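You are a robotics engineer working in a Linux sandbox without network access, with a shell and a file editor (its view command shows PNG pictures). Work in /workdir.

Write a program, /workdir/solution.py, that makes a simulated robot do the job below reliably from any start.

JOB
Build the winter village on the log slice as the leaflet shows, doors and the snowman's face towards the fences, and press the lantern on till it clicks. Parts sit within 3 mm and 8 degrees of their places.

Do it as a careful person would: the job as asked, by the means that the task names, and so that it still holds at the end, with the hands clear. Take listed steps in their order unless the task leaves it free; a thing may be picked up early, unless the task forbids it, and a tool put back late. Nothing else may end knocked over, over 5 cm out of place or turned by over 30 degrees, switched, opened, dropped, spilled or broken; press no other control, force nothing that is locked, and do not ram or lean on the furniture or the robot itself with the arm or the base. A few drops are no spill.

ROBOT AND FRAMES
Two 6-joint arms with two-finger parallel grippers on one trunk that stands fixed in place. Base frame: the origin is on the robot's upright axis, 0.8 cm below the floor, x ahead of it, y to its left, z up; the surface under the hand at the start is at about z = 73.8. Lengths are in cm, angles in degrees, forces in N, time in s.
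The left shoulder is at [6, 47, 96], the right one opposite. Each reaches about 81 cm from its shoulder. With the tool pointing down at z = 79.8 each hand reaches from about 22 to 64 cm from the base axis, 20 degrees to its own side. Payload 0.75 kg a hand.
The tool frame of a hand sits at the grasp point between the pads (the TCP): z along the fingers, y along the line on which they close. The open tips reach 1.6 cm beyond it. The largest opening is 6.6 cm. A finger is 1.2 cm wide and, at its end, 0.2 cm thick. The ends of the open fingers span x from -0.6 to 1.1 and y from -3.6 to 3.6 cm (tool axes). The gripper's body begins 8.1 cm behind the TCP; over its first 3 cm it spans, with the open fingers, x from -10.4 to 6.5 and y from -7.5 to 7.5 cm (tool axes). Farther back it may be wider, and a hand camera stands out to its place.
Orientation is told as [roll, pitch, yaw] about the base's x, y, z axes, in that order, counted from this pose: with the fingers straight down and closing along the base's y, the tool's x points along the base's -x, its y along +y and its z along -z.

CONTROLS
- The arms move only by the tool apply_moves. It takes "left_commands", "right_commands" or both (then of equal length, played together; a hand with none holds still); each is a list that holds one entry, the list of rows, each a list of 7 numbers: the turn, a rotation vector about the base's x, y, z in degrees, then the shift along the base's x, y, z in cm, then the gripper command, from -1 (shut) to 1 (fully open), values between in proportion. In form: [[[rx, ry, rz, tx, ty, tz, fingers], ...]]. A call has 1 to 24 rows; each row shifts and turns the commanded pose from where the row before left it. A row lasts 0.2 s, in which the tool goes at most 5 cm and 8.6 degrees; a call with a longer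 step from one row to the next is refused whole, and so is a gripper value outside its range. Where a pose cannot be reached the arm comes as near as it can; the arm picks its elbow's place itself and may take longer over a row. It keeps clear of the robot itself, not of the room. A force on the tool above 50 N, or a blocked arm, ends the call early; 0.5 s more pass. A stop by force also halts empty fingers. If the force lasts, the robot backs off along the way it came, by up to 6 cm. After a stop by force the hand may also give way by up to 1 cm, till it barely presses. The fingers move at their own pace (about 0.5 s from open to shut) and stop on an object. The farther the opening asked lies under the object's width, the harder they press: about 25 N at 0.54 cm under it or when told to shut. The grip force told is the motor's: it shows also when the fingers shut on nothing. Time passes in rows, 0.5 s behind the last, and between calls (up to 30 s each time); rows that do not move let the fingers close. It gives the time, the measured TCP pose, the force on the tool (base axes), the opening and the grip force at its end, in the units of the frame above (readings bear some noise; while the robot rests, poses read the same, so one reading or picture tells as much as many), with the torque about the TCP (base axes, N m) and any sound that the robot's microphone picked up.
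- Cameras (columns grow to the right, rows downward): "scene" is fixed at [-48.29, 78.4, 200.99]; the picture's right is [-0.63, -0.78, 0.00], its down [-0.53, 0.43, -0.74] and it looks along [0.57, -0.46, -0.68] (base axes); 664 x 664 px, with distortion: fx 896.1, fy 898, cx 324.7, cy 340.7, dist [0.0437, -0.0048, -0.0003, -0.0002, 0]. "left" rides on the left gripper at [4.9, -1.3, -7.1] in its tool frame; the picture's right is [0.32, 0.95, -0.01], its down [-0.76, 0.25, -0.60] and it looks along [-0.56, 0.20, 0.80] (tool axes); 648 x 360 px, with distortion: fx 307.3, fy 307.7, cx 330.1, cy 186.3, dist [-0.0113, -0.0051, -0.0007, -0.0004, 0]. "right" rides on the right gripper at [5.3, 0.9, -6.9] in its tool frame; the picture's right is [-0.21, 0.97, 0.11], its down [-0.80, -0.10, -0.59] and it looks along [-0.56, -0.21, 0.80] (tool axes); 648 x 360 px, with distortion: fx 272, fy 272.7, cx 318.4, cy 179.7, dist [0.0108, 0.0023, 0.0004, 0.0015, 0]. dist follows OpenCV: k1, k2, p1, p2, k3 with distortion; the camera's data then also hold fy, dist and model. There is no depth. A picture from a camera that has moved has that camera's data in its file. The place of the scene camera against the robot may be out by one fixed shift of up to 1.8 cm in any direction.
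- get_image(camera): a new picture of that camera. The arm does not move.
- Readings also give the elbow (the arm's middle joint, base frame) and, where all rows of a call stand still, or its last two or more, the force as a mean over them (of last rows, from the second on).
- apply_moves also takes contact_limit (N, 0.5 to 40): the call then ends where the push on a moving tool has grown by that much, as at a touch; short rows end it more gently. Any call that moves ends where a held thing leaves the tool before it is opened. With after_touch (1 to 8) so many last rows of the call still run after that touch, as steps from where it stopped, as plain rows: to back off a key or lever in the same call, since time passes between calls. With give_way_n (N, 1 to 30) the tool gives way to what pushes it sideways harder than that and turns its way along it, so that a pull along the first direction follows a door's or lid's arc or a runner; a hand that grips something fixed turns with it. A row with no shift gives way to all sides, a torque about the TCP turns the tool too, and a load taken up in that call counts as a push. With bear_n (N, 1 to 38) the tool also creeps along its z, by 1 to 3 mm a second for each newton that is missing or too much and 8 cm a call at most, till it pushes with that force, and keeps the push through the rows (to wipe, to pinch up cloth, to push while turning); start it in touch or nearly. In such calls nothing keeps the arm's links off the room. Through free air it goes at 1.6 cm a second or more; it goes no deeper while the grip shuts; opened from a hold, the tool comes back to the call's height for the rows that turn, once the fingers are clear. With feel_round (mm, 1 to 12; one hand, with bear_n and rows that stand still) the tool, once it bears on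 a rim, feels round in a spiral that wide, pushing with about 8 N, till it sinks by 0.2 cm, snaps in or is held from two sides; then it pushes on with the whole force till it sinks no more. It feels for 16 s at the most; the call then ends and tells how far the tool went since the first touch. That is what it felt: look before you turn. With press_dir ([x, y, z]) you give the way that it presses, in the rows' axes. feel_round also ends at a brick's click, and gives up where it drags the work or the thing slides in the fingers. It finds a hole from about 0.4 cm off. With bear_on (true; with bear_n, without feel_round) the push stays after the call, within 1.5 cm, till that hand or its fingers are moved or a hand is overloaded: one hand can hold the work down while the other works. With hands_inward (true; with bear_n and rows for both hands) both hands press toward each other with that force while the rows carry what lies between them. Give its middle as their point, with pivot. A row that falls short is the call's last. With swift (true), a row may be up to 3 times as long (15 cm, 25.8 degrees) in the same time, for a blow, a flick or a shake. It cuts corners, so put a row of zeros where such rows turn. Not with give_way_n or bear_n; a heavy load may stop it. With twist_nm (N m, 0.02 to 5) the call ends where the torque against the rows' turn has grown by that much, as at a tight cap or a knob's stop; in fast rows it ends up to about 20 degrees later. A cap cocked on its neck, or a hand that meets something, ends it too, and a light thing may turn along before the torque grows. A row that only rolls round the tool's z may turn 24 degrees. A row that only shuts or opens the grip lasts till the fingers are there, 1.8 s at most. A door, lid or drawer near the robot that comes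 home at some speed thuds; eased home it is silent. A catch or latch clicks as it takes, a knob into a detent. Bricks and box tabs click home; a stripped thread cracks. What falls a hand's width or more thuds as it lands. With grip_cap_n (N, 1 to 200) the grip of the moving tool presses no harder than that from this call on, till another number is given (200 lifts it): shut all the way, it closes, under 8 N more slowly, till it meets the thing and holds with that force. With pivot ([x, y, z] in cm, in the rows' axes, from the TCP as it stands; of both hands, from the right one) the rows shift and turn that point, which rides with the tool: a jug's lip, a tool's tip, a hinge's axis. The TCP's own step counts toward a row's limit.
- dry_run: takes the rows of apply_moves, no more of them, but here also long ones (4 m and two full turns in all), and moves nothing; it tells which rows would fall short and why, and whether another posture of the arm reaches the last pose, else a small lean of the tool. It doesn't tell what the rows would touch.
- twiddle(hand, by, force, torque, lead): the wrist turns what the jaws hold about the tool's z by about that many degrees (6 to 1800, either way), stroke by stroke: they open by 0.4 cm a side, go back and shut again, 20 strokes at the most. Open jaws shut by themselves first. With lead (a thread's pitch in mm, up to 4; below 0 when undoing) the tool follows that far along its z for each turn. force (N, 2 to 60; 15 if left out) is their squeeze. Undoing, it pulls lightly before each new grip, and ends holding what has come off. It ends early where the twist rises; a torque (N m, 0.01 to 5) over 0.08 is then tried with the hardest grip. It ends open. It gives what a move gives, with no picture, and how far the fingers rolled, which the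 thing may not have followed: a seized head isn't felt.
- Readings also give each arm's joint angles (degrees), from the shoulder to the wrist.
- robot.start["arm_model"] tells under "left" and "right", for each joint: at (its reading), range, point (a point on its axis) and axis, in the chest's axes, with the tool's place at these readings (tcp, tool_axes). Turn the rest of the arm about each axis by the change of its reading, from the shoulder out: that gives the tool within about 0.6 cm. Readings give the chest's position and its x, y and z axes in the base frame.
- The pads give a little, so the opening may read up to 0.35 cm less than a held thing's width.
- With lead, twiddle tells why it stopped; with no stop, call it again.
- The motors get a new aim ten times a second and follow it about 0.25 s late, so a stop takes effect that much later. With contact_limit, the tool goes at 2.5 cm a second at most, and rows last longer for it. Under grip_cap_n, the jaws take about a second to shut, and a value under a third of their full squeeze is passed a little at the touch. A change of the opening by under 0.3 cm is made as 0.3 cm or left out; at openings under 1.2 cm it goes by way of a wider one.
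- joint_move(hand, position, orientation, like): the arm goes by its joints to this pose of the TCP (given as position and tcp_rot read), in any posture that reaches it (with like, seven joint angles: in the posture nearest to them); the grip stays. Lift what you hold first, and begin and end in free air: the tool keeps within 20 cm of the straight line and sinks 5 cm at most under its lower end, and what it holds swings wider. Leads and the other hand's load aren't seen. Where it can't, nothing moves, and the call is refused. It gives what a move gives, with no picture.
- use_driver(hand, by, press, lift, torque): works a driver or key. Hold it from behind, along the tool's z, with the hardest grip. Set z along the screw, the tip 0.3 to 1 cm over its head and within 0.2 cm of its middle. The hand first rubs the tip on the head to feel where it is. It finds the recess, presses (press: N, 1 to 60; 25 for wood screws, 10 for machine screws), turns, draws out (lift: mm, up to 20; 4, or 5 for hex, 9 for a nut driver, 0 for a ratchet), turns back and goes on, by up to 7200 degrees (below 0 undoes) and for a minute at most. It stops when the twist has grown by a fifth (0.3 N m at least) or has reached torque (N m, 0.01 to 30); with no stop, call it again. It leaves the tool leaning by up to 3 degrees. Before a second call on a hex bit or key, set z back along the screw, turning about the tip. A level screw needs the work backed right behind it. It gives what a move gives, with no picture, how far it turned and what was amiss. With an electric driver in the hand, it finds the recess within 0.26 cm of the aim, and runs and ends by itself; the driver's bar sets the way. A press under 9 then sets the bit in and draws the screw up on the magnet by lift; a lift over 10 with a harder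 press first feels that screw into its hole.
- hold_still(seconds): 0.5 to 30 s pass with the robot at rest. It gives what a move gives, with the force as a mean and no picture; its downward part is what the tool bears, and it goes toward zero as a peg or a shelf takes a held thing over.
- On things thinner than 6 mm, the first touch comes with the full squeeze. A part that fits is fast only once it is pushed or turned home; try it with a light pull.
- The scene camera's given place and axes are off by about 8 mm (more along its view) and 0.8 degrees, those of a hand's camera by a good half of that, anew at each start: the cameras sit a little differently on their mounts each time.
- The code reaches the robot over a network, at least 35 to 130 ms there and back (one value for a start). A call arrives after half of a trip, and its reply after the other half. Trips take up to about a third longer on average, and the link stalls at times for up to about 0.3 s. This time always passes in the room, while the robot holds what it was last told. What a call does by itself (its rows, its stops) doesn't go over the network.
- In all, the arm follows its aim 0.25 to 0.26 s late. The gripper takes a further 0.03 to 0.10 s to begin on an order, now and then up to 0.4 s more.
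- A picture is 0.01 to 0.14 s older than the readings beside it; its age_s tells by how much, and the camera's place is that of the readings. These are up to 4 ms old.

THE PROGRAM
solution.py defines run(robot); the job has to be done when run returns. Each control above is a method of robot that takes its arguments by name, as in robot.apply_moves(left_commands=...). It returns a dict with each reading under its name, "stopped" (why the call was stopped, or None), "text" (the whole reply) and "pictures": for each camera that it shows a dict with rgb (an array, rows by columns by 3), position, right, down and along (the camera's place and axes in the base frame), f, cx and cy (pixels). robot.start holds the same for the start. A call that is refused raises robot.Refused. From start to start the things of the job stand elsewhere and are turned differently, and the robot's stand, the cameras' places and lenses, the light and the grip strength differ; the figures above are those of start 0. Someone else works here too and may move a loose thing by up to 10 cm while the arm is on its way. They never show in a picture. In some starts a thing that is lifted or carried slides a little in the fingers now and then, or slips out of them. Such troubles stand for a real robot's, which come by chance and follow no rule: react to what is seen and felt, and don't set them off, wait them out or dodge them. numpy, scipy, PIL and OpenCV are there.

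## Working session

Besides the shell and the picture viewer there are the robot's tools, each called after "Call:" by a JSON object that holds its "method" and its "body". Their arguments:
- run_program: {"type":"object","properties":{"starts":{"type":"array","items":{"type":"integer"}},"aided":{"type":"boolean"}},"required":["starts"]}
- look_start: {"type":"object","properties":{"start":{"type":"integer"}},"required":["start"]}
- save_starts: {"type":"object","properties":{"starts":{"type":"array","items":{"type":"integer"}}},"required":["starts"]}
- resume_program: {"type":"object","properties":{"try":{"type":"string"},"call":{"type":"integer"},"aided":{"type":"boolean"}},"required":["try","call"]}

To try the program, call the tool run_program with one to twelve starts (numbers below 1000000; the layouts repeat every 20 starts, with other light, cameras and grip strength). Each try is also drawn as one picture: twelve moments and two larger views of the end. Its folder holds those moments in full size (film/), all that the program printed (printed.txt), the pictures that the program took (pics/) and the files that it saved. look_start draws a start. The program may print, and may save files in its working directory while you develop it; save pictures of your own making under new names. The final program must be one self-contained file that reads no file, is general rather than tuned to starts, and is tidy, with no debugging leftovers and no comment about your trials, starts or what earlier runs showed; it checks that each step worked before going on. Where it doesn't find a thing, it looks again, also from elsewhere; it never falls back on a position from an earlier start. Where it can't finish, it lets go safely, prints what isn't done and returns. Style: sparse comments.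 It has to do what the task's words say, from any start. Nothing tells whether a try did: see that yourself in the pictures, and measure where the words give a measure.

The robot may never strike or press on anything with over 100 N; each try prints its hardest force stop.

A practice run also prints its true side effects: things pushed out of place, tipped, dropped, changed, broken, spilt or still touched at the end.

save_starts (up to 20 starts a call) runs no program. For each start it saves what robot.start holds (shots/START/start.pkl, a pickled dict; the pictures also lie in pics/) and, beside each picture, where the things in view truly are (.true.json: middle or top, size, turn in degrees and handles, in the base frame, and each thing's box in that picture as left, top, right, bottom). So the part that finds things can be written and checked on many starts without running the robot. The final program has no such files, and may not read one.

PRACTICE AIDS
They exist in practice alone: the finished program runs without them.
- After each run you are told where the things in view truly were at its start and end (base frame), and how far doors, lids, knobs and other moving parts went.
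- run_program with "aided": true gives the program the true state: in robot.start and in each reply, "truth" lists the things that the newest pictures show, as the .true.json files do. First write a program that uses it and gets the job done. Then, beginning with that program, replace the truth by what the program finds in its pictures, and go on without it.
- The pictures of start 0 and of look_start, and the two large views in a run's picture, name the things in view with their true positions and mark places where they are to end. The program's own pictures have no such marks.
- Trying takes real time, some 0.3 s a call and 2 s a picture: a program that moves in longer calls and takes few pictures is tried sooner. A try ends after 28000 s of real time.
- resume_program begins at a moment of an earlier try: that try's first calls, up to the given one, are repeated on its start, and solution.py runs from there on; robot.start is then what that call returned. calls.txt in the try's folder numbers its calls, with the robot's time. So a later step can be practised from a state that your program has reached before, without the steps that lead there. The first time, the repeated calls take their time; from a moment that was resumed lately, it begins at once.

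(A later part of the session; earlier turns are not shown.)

```bash
cd /workdir && cat dev/src/30_vision.py dev/src/35_find.py
```

```text
# ---------------------------------------------------------------- pictures

ON_SLICE = 32 ** 3
RECESS, MAT, TABLE = -0.8, -2.4, -3.6  # heights from the slice's face


def camera_pose(picture):
    T = shift(picture['position'])
    T[:3, :3] = Rotation.from_matrix(np.transpose([picture['right'], picture['down'], picture['along']])).as_matrix()
    return T


def sample(image, pixels, mode=cv2.INTER_LINEAR):
    flat = np.float32(pixels).reshape(-1, 2)
    padded = np.zeros((len(flat) // 512 + 1, 512, 2), np.float32)
    padded.reshape(-1, 2)[:len(flat)] = flat
    values = cv2.remap(image, padded, None, mode).reshape((-1,) + image.shape[2:])
    return values[:len(flat)].reshape(pixels.shape[:-1] + image.shape[2:])


class View:
    """An undistorted picture with its camera's pose."""

    def __init__(self, picture, pose=None):
        self.focal = np.array([picture['f'], picture.get('fy', picture['f'])])
        self.middle = np.array([picture['cx'], picture['cy']])
        K = self.K = np.array([[self.focal[0], 0, self.middle[0]], [0, self.focal[1], self.middle[1]], [0, 0, 1]])
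        rgb = np.ascontiguousarray(picture['rgb'], np.uint8)
        maps = cv2.initUndistortRectifyMap(K, np.float64(picture.get('dist', np.zeros(5))), None, K,
                                           rgb.shape[1::-1], cv2.CV_32FC1)
        self.rgb = cv2.remap(rgb, *maps, cv2.INTER_CUBIC, borderMode=cv2.BORDER_REPLICATE)
        inside = cv2.remap(np.ones(rgb.shape[:2], np.uint8), *maps, cv2.INTER_NEAREST)
        self.frame = cv2.erode(inside, np.ones((5, 5)), borderValue=0)
        self.clear = self.frame.copy()
        self.smooth = cv2.GaussianBlur(np.float32(self.rgb), (0, 0), 0.7)
        self.pose = camera_pose(picture) if pose is None else pose

    def pixels(self, points):
        P = (self.K @ inverse(self.pose)[:3]).astype(points.dtype)
        u, v, depth = P[:, :3] @ points.reshape(-1, 3).T + P[:, 3:]
        depth = np.where(depth > 0.05, depth, 1e-3)
        return np.stack([u / depth, v / depth], -1).reshape(points.shape[:-1] + (2,))

    def cover(self, hulls, margin=2):
        """Mask of the pixels that convex sets of points cover."""
        mask = np.zeros_like(self.frame)
        for corners in hulls:
            outline = cv2.convexHull(np.int32(np.rint(np.clip(self.pixels(corners), -9000, 9000))))
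            cv2.fillConvexPoly(mask, outline, 1)
        return cv2.dilate(mask, np.ones((2 * margin + 1, 2 * margin + 1)))

    def encode(self, S):
        """Gives each pixel a code for its colour and for whether the slice at S lies behind it."""
        face = self.cover([carried(S, SLICE_POINTS)]).astype(np.uint16)
        self.codes = (self.rgb >> 3) @ np.uint16([1024, 32, 1]) + face * ON_SLICE
        area = carried(S, grid(np.arange(-44, 45, 4), np.arange(-18, 19, 4), [MAT]))
        self.work = self.cover([area[(area - self.pose[:3, 3]) @ self.pose[:3, 2] > 3]])


FINGER_TIP = np.array([[-.07, 0, 1.6], [.92, 0, 1.6], [-.07, .18, 1.6], [.92, .18, 1.6],
                       [-2.04, .54, -4], [2.05, .54, -4], [-2.04, 2.65, -4], [2.05, 2.65, -4]])
FINGER_ROOT = np.array([[x, y, z] for x, z in [(-2.04, -4), (2, -3.75), (2.7, -4.5), (2.9, -5.1), (2.7, -5.7), (1.4, -8.1), (-3.5, -8.1)]
                        for y in (.155 - .097 * z, 2.7)])


def fingers(width):
    return [(corners + [0, width / 2, 0]) * [1, side, 1] for corners in (FINGER_TIP, FINGER_ROOT) for side in (-1, 1)]


def finger_edges(view, T):
    """The fingers' outline in a view whose pose is in the tool's frame."""
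    found = []
    for side in (-1, 1):
        for a, b, shares, outward in ((0, 4, np.linspace(.04, .95, 25), [-1, -1, 0]),
                                      (0, 1, np.linspace(.15, .85, 8), [0, -1, 1]),
                                      (3, 7, np.linspace(.04, .6, 25), [1, 1, 0])):
            if outward[1] > 0 or view.width / 2 - side * view.pose[1, 3] > 0.6:
                along = FINGER_TIP[b] - FINGER_TIP[a]
                found += [np.multiply([FINGER_TIP[a] + share * along + [0, view.width / 2, 0], along, outward], [1, side, 1])
                          for share in shares]
    points, tangents, outward = np.swapaxes(found, 0, 1) @ T[:3, :3].T
    return points + T[:3, 3], tangents, outward


RECESSES = [(-4, 6, 2.85, 2.85), (.4, 6, 5.05, 3.65), (10.5, .5, 4.25, 3.25), (-5, -8.2, 5.65, 1.45), (2.8, -8.2, 5.65, 1.45)]
BORES = [(-10.5, 4, 3.13), (7.8, 7.2, 3.13), (-12.2, -3, 2.53), (10.2, -6.2, 2.53), (-4.5, -1.5, 2.22), (3.5, -1.8, 2.73)]


def slice_edges():
    """Points on the edges of the slice's pale face, with the directions in which it lies."""
    points, normals = [], []
    for x, y, long, wide in RECESSES:
        for side in (-1, 1):
            for a in np.linspace(-.42, .42, int(3 * long)):
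                points.append([x + a * long, y + side * wide / 2, 0])
                normals.append([0, side, 0])
            for a in np.linspace(-.36, .36, int(3 * wide)):
                points.append([x + side * long / 2, y + a * wide, 0])
                normals.append([side, 0, 0])
    for (x, y, across), a in itertools.product(BORES, np.arange(0, 360, 20) * DEG):
        normals.append([np.cos(a), np.sin(a), 0])
        points.append([x, y, 0] + np.multiply(normals[-1], across / 2))
    for a in np.arange(0, 360, 2) * DEG:
        normals.append(-unit(np.array([np.cos(a) / 16.3, np.sin(a) / 11.85, 0])))
        points.append([16.29 * np.cos(a), 11.85 * np.sin(a), 0] - normals[-1] * (.048 * np.sin(5 * a + .15) + .033 * np.sin(11 * a - 1.17)))
    return np.array(points), np.array(normals, float)


SLICE_POINTS, SLICE_NORMALS = slice_edges()
PALENESS = np.float32([0.1, 0.3, 0.6])


def slopes(grey, blur):
    """Gradient field with the strong edges all equally long."""
    grey = cv2.GaussianBlur(grey, (0, 0), blur)
    field = np.dstack([cv2.Sobel(grey, -1, 1, 0), cv2.Sobel(grey, -1, 0, 1)]) / 8
    return field / (length(field)[..., None] + 9 / blur)


def search_slice(view, height):
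    """Rough pose of the slice, wherever it lies in the picture."""
    cell, corner = 0.4, np.array([10.0, -55.0])
    spots = grid(np.arange(275), np.arange(190))[:, ::-1] * cell + corner
    pixels = view.pixels(np.c_[spots, np.full(len(spots), height)]).reshape(275, 190, 2)
    field = slopes(sample(view.smooth, pixels) @ PALENESS, 1) * sample(view.clear, pixels)[..., None]
    best = (-np.inf, None)
    for yaw in np.arange(0, 360, 3) * DEG:
        template = np.zeros((91, 91, 2), np.float32)
        at = np.rint(carried(turn(2, yaw), SLICE_POINTS) / cell).astype(int) + 45
        np.add.at(template, (at[:, 1], at[:, 0]), carried(turn(2, yaw), SLICE_NORMALS)[:, :2])
        _, score, _, place = cv2.minMaxLoc(cv2.matchTemplate(field, template, cv2.TM_CCORR))
        if score > best[0]:
            best = (score, shift([*(corner + np.add(place, 45) * cell), height]) @ turn(2, yaw))
    return best[1]


def swing_to_slice(view, T, span):
    """The slice's pose T, swung about the camera by up to span degrees to match the picture."""
    field = slopes(view.smooth @ PALENESS, 2.5) * view.clear[..., None]
    points, normals = carried(T, SLICE_POINTS[::2]), SLICE_NORMALS[::2] @ T[:3, :3].T
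    across = across_edges(view, points, np.cross(normals, UP), normals)[1]
    steps = np.arange(-span, span + 0.1, 0.8)
    swings = view.pose @ motion(grid(steps, steps, steps[::2], [0], [0], [0]) * DEG) @ inverse(view.pose)
    scores = np.sum(sample(field, view.pixels(carried(swings, points))) * across, (1, 2))
    return swings[np.argmax(scores)] @ T


def across_edges(view, points, tangents, outward):
    """Pixels of edge points and the directions across their edges."""
    pixels = view.pixels(points)
    across = unit((view.pixels(points + 0.01 * tangents) - pixels)[:, ::-1] * [1, -1])
    side = np.sum((view.pixels(points + 0.01 * outward) - pixels) * across, 1)
    return pixels, across * np.where(side < 0, -1, 1)[:, None]


def nearest_edges(view, pixels, across, reach, contrast=None):
    """How far along `across` the picture has an edge, and how strong it is."""
    steps = np.arange(-reach - 1, reach + 1.1, 0.5)
    line = pixels[:, None] + steps[:, None] * across[:, None]
    colours = sample(view.smooth, line)
    rise = colours[:, 2:] - colours[:, :-2]
    rise = length(rise) / 1.7 if contrast is None else np.maximum(rise @ contrast, 0)
    a, b, c = rise[:, :-2], rise[:, 1:-1], rise[:, 2:]
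    peak = b * (b >= a) * (b >= c) * sample(view.clear, line[:, 2:-2], cv2.INTER_NEAREST)
    best = np.arange(len(pixels)), np.argmax(peak * np.exp(-(steps[2:-2] / reach) ** 2), 1)
    finer = 0.25 * (a[best] - c[best]) / np.minimum(a[best] - 2 * b[best] + c[best], -1e-6)
    return steps[2:-2][best[1]] + np.clip(finer, -0.5, 0.5), peak[best]


def fit(views, edges_of, T, prior, reaches, anchor=None, contrast=None):
    """Moves the pose T till its edges lie on those in the views.

    Gives the pose, the information that the views hold on it, and the share of edges met.
    """
    anchor = T if anchor is None else anchor
    for reach in reaches:
        rates, gaps, strengths = [], [], []
        for view in views:
            points, tangents, outward = edges_of(view, T)
            pixels, across = across_edges(view, points, tangents, outward)
            seen = sample(view.clear, pixels, cv2.INTER_NEAREST) > 0
            points, pixels, across = points[seen], pixels[seen], across[seen]
            gap, strength = nearest_edges(view, pixels, across, reach, contrast)
            depth = (points - view.pose[:3, 3]) @ view.pose[:3, 2]
            pull = np.c_[across * view.focal, -np.sum(across * (pixels - view.middle), 1)]
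            pull = pull @ view.pose[:3, :3].T / depth[:, None]
            rates.append(np.c_[np.cross(points - T[:3, 3], pull), pull])
            gaps.append(gap)
            strengths.append(strength)
        rate, gap, strength = map(np.concatenate, (rates, gaps, strengths))
        trust = np.clip((strength - 2) / 8, 0, 1)
        spread, step = max(0.45, reach / 4), np.zeros(6)
        for softness in (3, 1.5, 1, 1):
            weight = trust / (1 + ((gap - rate @ step) / (softness * spread)) ** 2) / (2 * spread) ** 2
            information = rate.T * weight @ rate
            step = np.linalg.solve(information + prior, rate.T * weight @ gap + prior @ change(T, anchor))
        T = nudged(T, step)
    met = (abs(gap - rate @ step) < 1) & (strength > 3)
    return T, information, met.sum() / (len(met) + 10)


def fit_slice(views, T, prior, reaches):
    def edges_of(view, T):
        normals = SLICE_NORMALS @ T[:3, :3].T
        return carried(T, SLICE_POINTS), np.cross(normals, T[:3, 2]), normals
    return fit(views, edges_of, T, prior, reaches, contrast=PALENESS)


def least_squares(residuals, x, spread, rounds=4):
    for _ in range(rounds):
        r = residuals(x)
        J = np.stack([(residuals(x + step) - r) * 1e3 for step in np.diag(spread) * 1e-3], 1)
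        x = x - spread * np.linalg.solve(J.T @ J, J.T @ r)
    return x


# ---------------------------------------------------------------- finding parts

# brightness, redness and blueness against the mat's colour (logarithms), then their spreads
PAINTS = {
    'white': (.15, .22, .05, .32, .055, .06), 'wood': (0, .31, -.11, .45, .09, .12),
    'red': (-.55, 1.05, .08, .35, .38, .25), 'brown': (-.45, .47, -.08, .4, .12, .09),
    'blue': (-.55, -.13, .44, .36, .15, .14), 'teal': (-.9, -.15, .14, .45, .15, .07),
    'fir': (-1.15, .08, -.09, .48, .075, .06), 'black': (-1.0, .13, .06, .32, .09, .06),
    'yellow': (-.3, .35, -.5, .3, .11, .25), 'mat': (-.3, .005, -.012, .33, .03, .03),
}


def paint_table(views):
    """For each colour code of one camera, the chance of each paint; common colours are background."""
    codes = np.concatenate([view.codes[view.clear & view.work > 0][::5] for view in views])
    common = np.bincount(codes, minlength=2 * ON_SLICE).reshape(2, -1)
    common = common / (common.sum(1, keepdims=True) + 1)
    levels = grid(*[np.arange(4, 256, 8)] * 3) + 15
    tones = np.log(levels) @ [[1 / 3, 1, 0], [1 / 3, -1, -1], [1 / 3, 0, 1]]
    seen = tones[codes[codes < ON_SLICE]]
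    mat = np.median(seen[(seen[:, 0] > 4.2) & (seen[:, 1] < -.08)], 0)
    mean, spread = np.hsplit(np.array(list(PAINTS.values())), 2)
    chance = (1 + np.sum(((tones[:, None] - mat - mean) / spread) ** 2, 2) / 10) ** -6.5
    chance *= 32 / spread.prod(1) / levels.prod(1)[:, None]
    total = chance.sum(1) + 4 / levels.prod(1)
    table = chance / (total + common)[..., None]
    table[..., -1] = chance[:, -1] / total
    return np.float32(table).reshape(-1, len(PAINTS))


def find_mat(views, S):
    """The pose of the mat's top, turned about like the slice, and half its size."""
    spots = grid(np.arange(-55, 55, 0.5), np.arange(-35, 35, 0.5), [MAT])
    votes = 0
    for view in views:
        pixels = view.pixels(carried(S, spots))
        votes = votes + sample(view.clear, pixels) * (view.table[sample(view.codes, pixels, cv2.INTER_NEAREST), -1] - 0.5)
    green = cv2.morphologyEx(np.uint8(votes > 0.3).reshape(220, 140), cv2.MORPH_OPEN, np.ones((5, 5)))
    labels = cv2.connectedComponents(green | (length(spots[:, :2] / [21, 14]) < 1).reshape(220, 140))[1]
    middle, size, angle = cv2.minAreaRect(np.float32(spots[((labels == labels[110, 70]) & (green > 0)).ravel(), :2]))
    yaw = wrap((angle + 90 * (size[0] < size[1])) * DEG, np.pi)
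    return S @ shift([*middle, MAT]) @ turn(2, yaw), np.sort(size)[::-1] / 2


@functools.cache
def probes(shape):
    """Points just inside and outside a shape by turns, with what each paint counts for there."""
    names = np.array(list(PAINTS))
    own = np.clip([6 * np.mean(shape.paints == name) for name in names], 0, 1)
    inner, outer = shape.skin - 0.25 * shape.normals, shape.skin + 0.7 * shape.normals
    inside = np.flatnonzero((shape.distance(inner) < -0.15) & np.isin(shape.paints, names))[:60]
    outside = np.flatnonzero((shape.distance(outer) > 0.5) & (outer[:, 2] > 0))[:60]
    weights = np.maximum(shape.paints[inside, None] == names, 0.4 * own)
    return (np.stack([inner[inside], outer[outside]], 1).reshape(-1, 3),
            np.float32(np.stack([weights, np.tile(-0.8 * own, (60, 1))], 1).reshape(-1, len(names))))


def likeness(views, shape, poses, count=120):
    """How well the colours in and around a shape fit at each of the poses, from 0 to about 0.6."""
    points, weights = probes(shape)
    kinds, kind = np.unique(weights[:count], axis=0, return_inverse=True)
    points = np.float32(carried(poses, points[:count]))
    tables = {id(view.table): view.table for view in views}
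    tables = {key: table @ kinds.T for key, table in tables.items()}
    total, seen = np.zeros(points.shape[:-1], np.float32), np.float32(0.7)
    for view in views:
        pixels = view.pixels(points)
        clear = sample(view.clear, pixels, cv2.INTER_NEAREST)
        total += clear * tables[id(view.table)][sample(view.codes, pixels, cv2.INTER_NEAREST), kind.ravel()]
        seen = seen + clear
    return 2 * np.mean(total / seen, -1)


def best_views(views, point, count):
    seeing = [view for view in views if sample(view.clear, view.pixels(point[None]))[0]]
    return sorted(seeing, key=lambda view: length(view.pose[:3, 3] - point))[:count]


def edge_presence(view, pixels, across):
    rise, run = (length(sample(view.smooth, pixels + step) - sample(view.smooth, pixels - step))
                 for step in (across, across[:, ::-1] * [1, -1]))
    return np.clip((rise - 2 * run - 6) / 25, 0, 1) * sample(view.clear, pixels)


def outline_score(views, shape, T):
    """Share of the outline along which the pictures have an edge that runs the same way."""
    present, seen = 0, 10
    for view in views:
        pixels, across = across_edges(view, *shape.edges(view, T, creases=False))
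        present += edge_presence(view, pixels, 1.5 * across).sum()
        seen += np.count_nonzero(sample(view.clear, pixels))
    return present / seen


def slide_to_edges(views, shape, T, span):
    """The pose within span cm of T, on the same level, whose outline meets the most edges."""
    steps = np.linspace(-span, span, 9)
    moves = nudged(T, grid([0], [0], steps[::2] / 4, steps, steps, [0])) @ inverse(T)
    scores = np.zeros(len(moves))
    for view in views:
        points, tangents, outward = shape.edges(view, T, creases=False)
        every = len(points) // 40 + 1
        across = across_edges(view, points[::every], tangents[::every], outward[::every])[1]
        across *= max(1.5, span / 5 * view.focal[0] / length(view.pose[:3, 3] - T[:3, 3]))
        scores += edge_presence(view, view.pixels(carried(moves, points[::every])), across).sum(1)
    return moves[np.argmax(scores)] @ T


def peaks(points, scores, apart, count):
    order, found = np.argsort(-scores), []
    while len(order) and len(found) < count:
        found.append(order[0])
        order = order[length(points[order] - points[order[0]]) > apart]
    return found


def judge(views, shape, T):
    return max(likeness(views, shape, T), 0) ** 0.5 * outline_score(views, shape, T)


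def candidates(views, shape, spots, attitudes, count=5):
    """The likeliest poses of a shape that rests on one of the spots, each with its score."""
    rough = np.max([likeness(views, shape, shift(spots) @ attitude, 20) for attitude in attitudes[::6]], 0)
    poses = []
    for spot in spots[peaks(spots, rough, 1.5, 4 * count)]:
        near = (shift(spot + grid([-.6, 0, .6], [-.6, 0, .6], [0]))[:, None] @ attitudes).reshape(-1, 4, 4)
        scores = likeness(best_views(views, spot + UP, 10), shape, near)
        poses.append((scores.max(), near[scores.argmax()]))
    scores, poses = map(np.array, zip(*poses))
    found = []
    for T in poses[peaks(poses[:, :3, 3], scores, 1, count)]:
        chosen = best_views(views, carried(T, shape.middle[None])[0], 7)
        if chosen:
            T = fit(chosen, shape.edges, slide_to_edges(chosen, shape, T, 0.8), firmness(.3, 10, .3, .08), [4, 3, 2])[0]
            found.append((judge(chosen, shape, T), T))
    return found
```

```bash
cd /workdir && cat dev/src/40_arm.py dev/exp2.py dev/rec.py dev/u1.py
```

```text
# ---------------------------------------------------------------- arms

UPPER_ARM, FOREARM, HAND = np.array([6.0, 0.0, 30.0]), 30.0, 20.0
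JOINT_LOW = np.array([-170, -60, 23, -165, 14, -168]) * DEG
JOINT_HIGH = np.array([170, 68.5, 165, 165, 121, 168]) * DEG
WIDEST = 6.6
# spreads of: joint offsets, their growth with load, the shoulder's pose, the camera's mount
ERROR_SPREAD = np.r_[np.array([1, 1, 1.5, 3, 3, 3, .01, .5, .5, .3, .3, .01, .15, .15, .01]) * DEG,
                     [.3] * 3, [.8 * DEG] * 3, [.5] * 3]


def joint_loads(q):
    """Gravity's torque on each joint, as a share of its largest."""
    fore = q[..., 1] + q[..., 2]
    s, c = np.sin(fore), np.cos(fore)
    s3, c3, s4, c4 = np.sin(q[..., 3]), np.cos(q[..., 3]), np.sin(q[..., 4]), np.cos(q[..., 4])
    elbow = 0.8 * s + 0.2 * (s * c4 + c * c3 * s4)
    return np.stack([0 * s, 0.57 * np.sin(q[..., 1] + 0.2) + 0.43 * elbow, elbow,
                     -s * s3 * s4, s * c3 * c4 + c * s4, 0 * s], -1)


def forward(q):
    """Tool pose from the shoulder."""
    return (turn(2, q[..., 0]) @ turn(1, q[..., 1]) @ shift(UPPER_ARM) @ turn(1, q[..., 2])
            @ shift(FOREARM * UP) @ turn(2, q[..., 3]) @ turn(1, q[..., 4]) @ turn(2, q[..., 5])
            @ shift(HAND * UP))


def backward(T):
    """Joint angles for a tool pose from the shoulder; out of reach the elbow is straight."""
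    wrist = T[..., :3, 3] - HAND * T[..., :3, 2]
    upper, crook = length(UPPER_ARM), np.arctan2(UPPER_ARM[0], UPPER_ARM[2])
    bend = np.arccos(np.clip((length(wrist) ** 2 - upper ** 2 - FOREARM ** 2) / (2 * upper * FOREARM), -1, 1))
    lift = (np.arctan2(length(wrist[..., :2]), wrist[..., 2]) - crook
            - np.arctan2(FOREARM * np.sin(bend), upper + FOREARM * np.cos(bend)))
    waist = np.arctan2(wrist[..., 1], wrist[..., 0])
    M = inverse(turn(2, waist) @ turn(1, lift + bend + crook)) @ T
    return np.stack([waist, lift, bend + crook, np.arctan2(M[..., 1, 2], M[..., 0, 2]),
                     np.arccos(np.clip(M[..., 2, 2], -1, 1)), np.arctan2(M[..., 2, 1], -M[..., 2, 0])], -1)


def tool_pose(position, yaw, lean):
    """The tool pointing down, its fingers swung by lean towards the direction yaw."""
    return shift(position) @ turn(2, yaw) @ turn(1, np.pi - lean)


class Arm:
    """One arm: its calibration, and moves that allow for the friction in its joints."""

    def __init__(self, robot, name):
        start = robot.start
        self.robot, self.name = robot, name
        self.shoulder = np.add(start['chest position'], start['arm_model'][name]['point'][1])
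        self.errors = np.zeros(len(ERROR_SPREAD))
        self.strain = np.zeros(6)
        self.read(start)
        self.opening = self.width
        self.given_mount = inverse(shift(self.shoulder) @ forward(self.q)) @ camera_pose(start['pictures'][name])
        self.fitted_mount = self.given_mount

    def read(self, reply):
        T = shift(reply[self.name + '_position'] - self.shoulder)
        T[:3, :3] = Rotation.from_euler('xyz', reply[self.name + '_tcp_rot'], degrees=True).as_matrix()
        self.q = backward(T @ turn(1, np.pi))
        self.width = reply[self.name + '_gripper_width']
        self.force = np.array(reply.get(self.name + '_mean force', reply[self.name + '_wrist_force']))
        self.reply = reply

    def tool_at(self, q, errors=None):
        e = self.errors if errors is None else errors
        return shift(self.shoulder) @ motion(e[12:18]) @ forward(q + e[:6] + e[6:12] * joint_loads(q))

    def mount(self, errors=None):
        return self.fitted_mount @ motion((self.errors if errors is None else errors)[18:])

    @property
    def tool(self):
        return self.tool_at(self.q)

    def joints_for(self, T):
        e = self.errors
        q = backward(inverse(shift(self.shoulder) @ motion(e[12:18])) @ T) - e[:6]
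        return q - e[6:12] * joint_loads(q)

    def reaches(self, T):
        q = self.joints_for(T)
        return np.all((q > JOINT_LOW) & (q < JOINT_HIGH), -1)

    def bearing(self, point):
        return np.arctan2(point[1] - self.shoulder[1], point[0] - self.shoulder[0])

    @staticmethod
    def play(q):
        """How far each joint's command must lead before the joint moves."""
        return (np.array([.2, .45, .25, .15, .2, .15]) + [0, .85, .3, 0, 0, 0] * abs(joint_loads(q))) * DEG

    @staticmethod
    def sag(q):
        return np.array([0, 1.6, .5, 0, 0, 0]) * joint_loads(q) * DEG

    def send(self, steps, **options):
        fingers = float(np.clip(2 * self.opening / WIDEST - 1, -1, 1))
        rows = [[*map(float, step[:3] / DEG), *map(float, step[3:]), fingers] for step in steps]
        self.read(self.robot.apply_moves(**{self.name + '_commands': [rows]}, **options))
        return self.reply

    def follow(self, path, rest=0, **options):
        """Goes through the joint angles of path. False if the arm was stopped."""
        before = reached = self.q
        strain = self.strain
        aims = [before + strain - self.sag(before)]
        for q in path:
            moving = abs(q - reached) > 0.01 * DEG
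            strain = np.where(moving, np.sign(q - reached) * self.play(q), strain)
            reached = np.where(moving, q, reached)
            aims.append(reached + strain - self.sag(reached))
        poses, steps = forward(np.array(aims)), []
        for step in change(poses[:-1], poses[1:]):
            count = int(max(length(step[3:]) / 4.9, length(step[:3]) / (8.4 * DEG))) + 1
            steps += [step / count] * count
        steps += [np.zeros(6)] * rest
        for begin in range(0, len(steps), 24):
            if self.send(steps[begin:begin + 24], **options)['stopped']:
                break
        play = self.play(self.q)
        pulled = (self.q - before) * np.sign(strain) > 0.12 * DEG
        self.strain = np.where(pulled, np.sign(strain) * play, np.clip(strain + reached - self.q, -play, play))
        return not self.reply['stopped']

    def line(self, goal, pace=3.0):
        """Joint angles along the straight way to a nearby pose."""
        whole = change(self.tool, goal)
        count = int(max(length(whole[3:]) / pace, length(whole[:3]) / (1.6 * pace * DEG))) + 1
        return self.joints_for(nudged(self.tool, np.arange(1, count + 1)[:, None] / count * whole))

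    def sweep(self, goal, start=None):
        """Joint angles along a way on which the joints turn evenly and the height changes evenly."""
        start = self.tool if start is None else start
        a, b = self.joints_for(start), self.joints_for(goal)
        share = np.linspace(0, 1, 301)
        path = a + share[:, None] * (b - a)
        poses = self.tool_at(path)
        poses[:, 2, 3] = np.maximum(poses[:, 2, 3], start[2, 3] + share * (goal[2, 3] - start[2, 3]))
        path = self.joints_for(poses)
        steps = change(poses[:-1], poses[1:])
        rows = np.r_[0, np.cumsum(np.maximum(length(steps[:, 3:]) / 4, length(steps[:, :3]) / (7.5 * DEG)))]
        marks = np.linspace(min(0.3, rows[-1]), rows[-1], int(rows[-1]) + 2)
        return np.stack([np.interp(marks, rows, joint) for joint in path.T], 1)

    def set_fingers(self, opening, rows=3, **options):
        self.opening = opening
        self.send(np.zeros((rows, 6)), **options)

    def look(self):
        picture = self.robot.get_image(camera=self.name)['pictures'][self.name]
        self.q = backward(shift(-self.shoulder) @ camera_pose(picture) @ inverse(self.given_mount))
        view = View(picture, self.tool @ self.mount())
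        view.q, view.width = self.q, self.width
        view.clear[view.cover([carried(self.tool, corners) for corners in fingers(self.width)]) > 0] = 0
        return view

def viewpoint(arm, target, distance, yaw, slant, lowest):
    sight = unit(arm.mount()[:3, :3] @ [0, -0.3, 1])
    options = grid(distance + np.arange(-4, 13, 2), yaw + np.arange(-60, 61, 15) * DEG, np.arange(-30, 56, 5) * DEG)
    poses = tool_pose(np.zeros(3), options[:, 1], options[:, 2])
    poses[:, :3, 3] = target - carried(poses, arm.mount()[None, :3, 3])[:, 0] - options[:, :1] * (poses[:, :3, :3] @ sight)
    cost = length((options - [distance, yaw, slant]) / [4, 25 * DEG, 10 * DEG])
    cost[~arm.reaches(poses) | (poses[:, 2, 3] < lowest) | (poses[:, 0, 3] < 22)] = np.inf
    return poses[np.argmin(cost)] if np.isfinite(cost.min()) else None

def park(arm):
    T = tool_pose(arm.shoulder + [24, 3 * np.sign(arm.shoulder[1]), 8], 0, 0)
    arm.follow(arm.sweep(T))

def solve(arms, sights, guess):
    n = len(ERROR_SPREAD)
    spread = np.r_[ERROR_SPREAD, ERROR_SPREAD, 1e-4, 1e-4, .1, 3, 3, 3]
    def residuals(x):
        out = [x / spread]; S = nudged(guess, x[-6:])
        for i, arm in enumerate(arms):
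            mine = [s for s in sights if s[0] is arm]
            if mine:
                e = x[i * n:i * n + n]; q, rel, W = (np.array([s[k] for s in mine]) for k in (1, 2, 3))
                out.append((W @ change(S, arm.tool_at(q, e) @ arm.mount(e) @ rel)[..., None]).ravel())
        return np.concatenate(out)
    x = least_squares(residuals, np.r_[arms[0].errors, arms[1].errors, np.zeros(6)], spread, 3)
    arms[0].errors, arms[1].errors = x[:n], x[n:2 * n]
    return nudged(guess, x[-6:]), residuals(x)[len(x):]

ERROR_SPREAD[18:] = [.15 * DEG] * 3 + [.03] * 3
def fit_mount(arm):
    views = []
    for opening in (4, WIDEST):
        arm.set_fingers(opening); views.append(arm.look()); views[-1].pose = arm.given_mount; views[-1].clear = views[-1].frame
    fits = [fit(views, finger_edges, shift(-d * arm.given_mount[:3, 2]), firmness(1, 1, .8, .8), [30, 20, 10, 6, 4, 2, 2], np.eye(4), PALENESS) for d in (-1, 0, 1, 1.8)]
    T, _, met = max(fits, key=lambda f: f[2])
    arm.fitted_mount = inverse(T) @ arm.given_mount; note('mount', met, change(np.eye(4), T))

def calibrate(robot, arms, wishes):
    for arm in arms: park(arm)
    scene = View(robot.start['pictures']['scene'])
    S, _, met = fit_slice([scene], search_slice(scene, 76.8), firmness(1, 10, 3, .5), [5, 3, 2, 2])
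    guess = S = shift(S[:3, 3]) @ turn(2, heading(S)); sights = []
    for arm in arms:
        for k, (d, yaw, slant) in enumerate(wishes):
            T = viewpoint(arm, S[:3, 3], d, arm.bearing(S[:3, 3]) + yaw * DEG * np.sign(arm.shoulder[1]), slant * DEG, S[2, 3] + (15 if k < 2 else 12))
            if T is None: continue
            arm.follow(arm.sweep(T), rest=2)
            if k == 0: fit_mount(arm)
            view = arm.look(); met = 0
            if k: M, info, met = fit_slice([view], swing_to_slice(view, S, 4), firmness(5, 5, 3, 3), [10, 6, 4, 2, 2])
            if met < .55: M, info, met = fit_slice([view], swing_to_slice(view, search_slice(view, S[2, 3]), 2.4), firmness(5, 10, 3, 3), [14, 10, 6, 4, 2, 2])
            note(arm.name, k, met, change(S, M) / ([DEG] * 3 + [1] * 3))
            if met > .55:
                W = np.linalg.cholesky(np.linalg.inv(np.linalg.inv(info) + np.linalg.inv(firmness(.08, .08, .04, .04)))).T
                sights.append((arm, view.q, inverse(view.pose) @ M, W)); S, r = solve(arms, sights, guess)
        note(arm.errors[:15] / DEG, arm.errors[15:18], arm.errors[18:21] / DEG, arm.errors[21:], r.std(), S[:3, 3], heading(S) / DEG)
        park(arm)
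    return S

GRIP = {'white church': (3.6, 2.5), 'white tower': (2.8, 6.3), 'red cottage': (3.2, 2), 'blue church roof': (5.6, .8), 'brown cottage roof': (4.8, .8), 'blue spire': (2.9, .3),
        'tall green fir': (3.8, 1.3), 'small teal spruce': (3, 1.3), 'snowman body': (3.5, 1.8), 'snowman head': (2.5, .9), 'top hat': (1.6, .8), 'lamp post': (1, 3.5), 'short picket fence': (1.2, 2.3), 'yellow lantern': (1.6, .6)}
def run(robot):
    arms = [Arm(robot, n) for n in ('left', 'right')]
    truth = {}
    def gather():
        for t in robot.last.get('truth', []): truth.setdefault(t['name'], t)
    look0 = Arm.look
    def look(self):
        v = look0(self); gather(); return v
    Arm.look = look
    S = calibrate(robot, arms, [(30, 0, 0), (28, 45, -10), (24, 100, 0), (26, 140, -10), (24, 40, 30), (24, 0, 35), (24, -45, 20), (26, -100, -5), (22, -20, -15)])
    lg = truth['log slice']; G = S @ inverse(shift([*lg['centre'][:2], lg['foot_top_z'][1]]) @ turn(2, lg['yaw'] * DEG))
    c = carried(inverse(G) @ S, np.array([[*{-95: (15.1, -9.9), -80: (11.4, -14.6)}.get(lg['yaw'], (14.4, -15.9)), -2.4]]))[0]
    truth['yellow lantern'] = dict(centre=c, foot_top_z=[c[2]], yaw=0, size=[2, 2, 2.4])
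    shots = open('shots.pkl', 'wb')
    def snap(arm, name, tag, P, holder=None):
        v = arm.look(); _pickle.dump(dict(name=name, tag=tag, rgb=v.rgb, frame=v.clear, focal=v.focal, middle=v.middle, pose=v.pose, P=P, tool=(holder or arm).tool, width=(holder or arm).width, S=S), shots); shots.flush()
    for arm, other in (arms, arms[::-1]):
        side = np.sign(arm.shoulder[1])
        Q = np.array([33, 8 * side, S[2, 3] + 22])
        V = tool_pose(np.zeros(3), other.bearing(Q), 62 * DEG); sight = V[:3, :3] @ unit(other.mount()[:3, :3] @ [0, -0.25, 1])
        V[:3, 3] = Q - V[:3, :3] @ other.mount()[:3, 3] - 16 * sight
        other.follow(other.sweep(V), rest=2)
        for name, (wide, z) in GRIP.items():
            t = truth.get(name)
            if t is None or (t['centre'][1] - lg['centre'][1]) * side < 0: continue
            P = G @ shift([*t['centre'][:2], t['foot_top_z'][0]]) @ turn(2, t['yaw'] * DEG); c = P[:3, 3] + t['size'][2] / 2 * UP
            note(name, t)
            for yaw, slant in ((-130, 15), (-45, 25), (130, 15), (45, 25)):
                T = viewpoint(arm, c, 16, arm.bearing(c) + yaw * DEG, slant * DEG, S[2, 3] + 10.5)
                if T is not None: arm.follow(arm.sweep(T), rest=2); snap(arm, name, 'mat', P)
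            yaws = heading(P) + (np.array([90, 270]) if 'roof' in name else np.array([0, 180]) if name in ('white church', 'red cottage', 'short picket fence') else np.arange(0, 360, 90) if 'tower' in name else np.array([90, 270]) if 'head' in name else np.arange(0, 360, 30)) * DEG
            yaw = min(yaws, key=lambda y: abs(wrap(y - arm.bearing(c)))); b = arm.bearing(c)
            Ts = [shift(P[:3, 3] + z * UP) @ turn(2, b) @ turn(1, -l * DEG) @ turn(2, -b) @ tool_pose(np.zeros(3), yaw, 0) @ shift([-.43, 0, -1.6]) for l in (0,)]
            Ts += [tool_pose(P[:3, 3] + z * UP, yaw, l * DEG) @ shift([-.43, 0, -1.6]) for l in range(5, 45, 5)]
            T = next((T for T in Ts if arm.reaches(T) and arm.reaches(shift(13 * UP) @ T)), None)
            if T is None: note('unreachable'); continue
            arm.opening = min(WIDEST, wide + 2)
            arm.follow(arm.sweep(shift(13 * UP) @ T)); arm.follow(arm.line(shift(4 * UP) @ T), rest=1); snap(arm, name, 'above', P)
            arm.follow(arm.line(shift(1 * UP) @ T)); arm.follow(arm.line(T), rest=1); snap(arm, name, 'open', P); note('miss', change(T, arm.tool) / ([DEG] * 3 + [1] * 3))
            arm.set_fingers(0, 4); note('width', arm.width, arm.reply[arm.name + '_finger_force']); H = inverse(arm.tool) @ P; T = arm.tool
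            snap(arm, name, 'shut', P)
            arm.follow(arm.line(shift(13 * UP) @ T)); snap(arm, name, 'held', arm.tool @ H)
            for lean in (-5, 65):
                W = tool_pose(np.zeros(3), other.bearing(Q) + np.pi + side * 20 * DEG, lean * DEG); W[:3, 3] = Q - carried(W @ H, np.array([[0, 0, 1.]]))[0]
                if arm.reaches(W): arm.follow(arm.sweep(W), rest=2); snap(other, name, 'under', arm.tool @ H, arm)
            snap(arm, name, 'held', arm.tool @ H)
            arm.follow(arm.sweep(shift(13 * UP) @ T)); arm.follow(arm.line(shift(1.5 * UP) @ T)); arm.follow(arm.line(T))
            arm.set_fingers(min(WIDEST, wide + 2)); arm.follow(arm.line(shift(13 * UP) @ T)); arm.opening = WIDEST
        park(arm); park(other)


import pickle as _pickle, time as _time, os as _os
cv2.setNumThreads(1)
class Recorder:
    def __init__(s, robot):
        s.r = robot; s.start = robot.start; s.Refused = robot.Refused; s.n = 0; s.truth = {}
        s.f = open('log.pkl', 'wb'); _pickle.dump(('start', {}, robot.start), s.f); s.t = 0
    def __getattr__(s, name):
        def call(**k):
            try:
                o = getattr(s.r, name)(**k)
            except s.Refused as e:
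                _pickle.dump((name, k, str(e)), s.f); s.n += 1; note('REFUSED', e); raise
            _pickle.dump((name, k, o), s.f); s.f.flush(); s.n += 1; s.t = o.get('time_s', s.t); s.last = o
            extra = [l for l in o['text'].split('\n') if not l.startswith(('left_', 'right_', 'time_s', 'chest', 'taken')) and 'allow a turn' not in l]
            if extra: note('  SAYS', ' | '.join(extra))
            return o
        return call
_R = None; _N = None
def note(*a):
    global _N
    if _N is None: _N = open('notes.txt', 'w')
    with np.printoptions(precision=2, suppress=True, linewidth=200):
        print('%4d %5.0f %4.0f' % (_R.n, _R.t, _time.process_time()), *[('%.2f' % x if isinstance(x, (float, np.floating)) else x) for x in a], file=_N, flush=True)
_run = run
def run(robot):
    global _R
    _R = Recorder(robot)
    try:
        _run(_R)
    except Exception:
        import traceback; note(traceback.format_exc()); print('CRASH')
import pickle, numpy as np, cv2, glob, json, sys, time
np.set_printoptions(precision=2,suppress=True,linewidth=190)
def loadlog(run):
    out=[]
    with open(f'/workdir/runs/{run}/log.pkl','rb') as f:
        while True:
            try: out.append(pickle.load(f))
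            except Exception: break
    return out
def mont(ims,n,fn='/workdir/tmp/a.jpg'):
    ims=[np.uint8(np.clip(i,0,255)) for i in ims]
    while len(ims)%n: ims.append(np.zeros_like(ims[0]))
    cv2.imwrite(fn,np.vstack([np.hstack(ims[i:i+n]) for i in range(0,len(ims),n)])[...,::-1],[cv2.IMWRITE_JPEG_QUALITY,92])
def loadall(fn):
    out=[]
    with open(fn,'rb') as f:
        while True:
            try: out.append(pickle.load(f))
            except Exception: break
    return out
def asview(d):
    v=View.__new__(View); v.__dict__.update(d); v.clear=v.frame.copy(); v.K=np.array([[v.focal[0],0,v.middle[0]],[0,v.focal[1],v.middle[1]],[0,0,1]]); v.smooth=cv2.GaussianBlur(np.float32(v.rgb),(0,0),.7); return v
def crop(v,c,half,size=320,gamma=.8):
    p=v.pixels(c); h=half*v.focal[0]/((c-v.pose[:3,3])@v.pose[:3,2]); k=size/2/h
    A=np.array([[-k,0,size/2+k*p[0]],[0,-k,size/2+k*p[1]]])
    return cv2.warpAffine(np.uint8(255*(v.rgb/255.)**gamma),A,(size,size),flags=cv2.INTER_CUBIC),A
for f in sorted(glob.glob('/workdir/dev/src/*.py')): exec(compile(open(f).read(),f,'exec'))
NAMES={'white church':'church','white tower':'tower','red cottage':'cottage','blue church roof':'blue roof','brown cottage roof':'brown roof','blue spire':'spire','tall green fir':'fir','small teal spruce':'spruce','snowman body':'snowman body','snowman head':'snowman head','top hat':'hat','lamp post':'lamp post','short picket fence':'fence','yellow lantern':'lantern'}
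def overlay(v,sh,T,size=300,zoom=1.1,draw=True,gamma=.8):
    H=sh.corners[:,2].max(); im,A=crop(v,carried(T,np.array([[0,0,H/2]]))[0],length(sh.corners-[0,0,H/2]).max()*zoom,size,gamma)
    if draw:
        for q in v.pixels(sh.edges(v,T)[0])@A[:,:2].T+A[:,2]: cv2.circle(im,tuple(np.rint(q).astype(int).tolist()),0,(255,0,255))
    return im
def loadset(run):
    S,parts,V=pickle.load(open(f'tmp/set_{run}.pkl','rb')); V=[asview(d) for d in V]
    for v in V: v.encode(S)
    for f in {v.focal[0] for v in V}:
        U=[v for v in V if v.focal[0]==f]; tb=paint_table(U)
        for v in U: v.table=tb
    return S,parts,V
```

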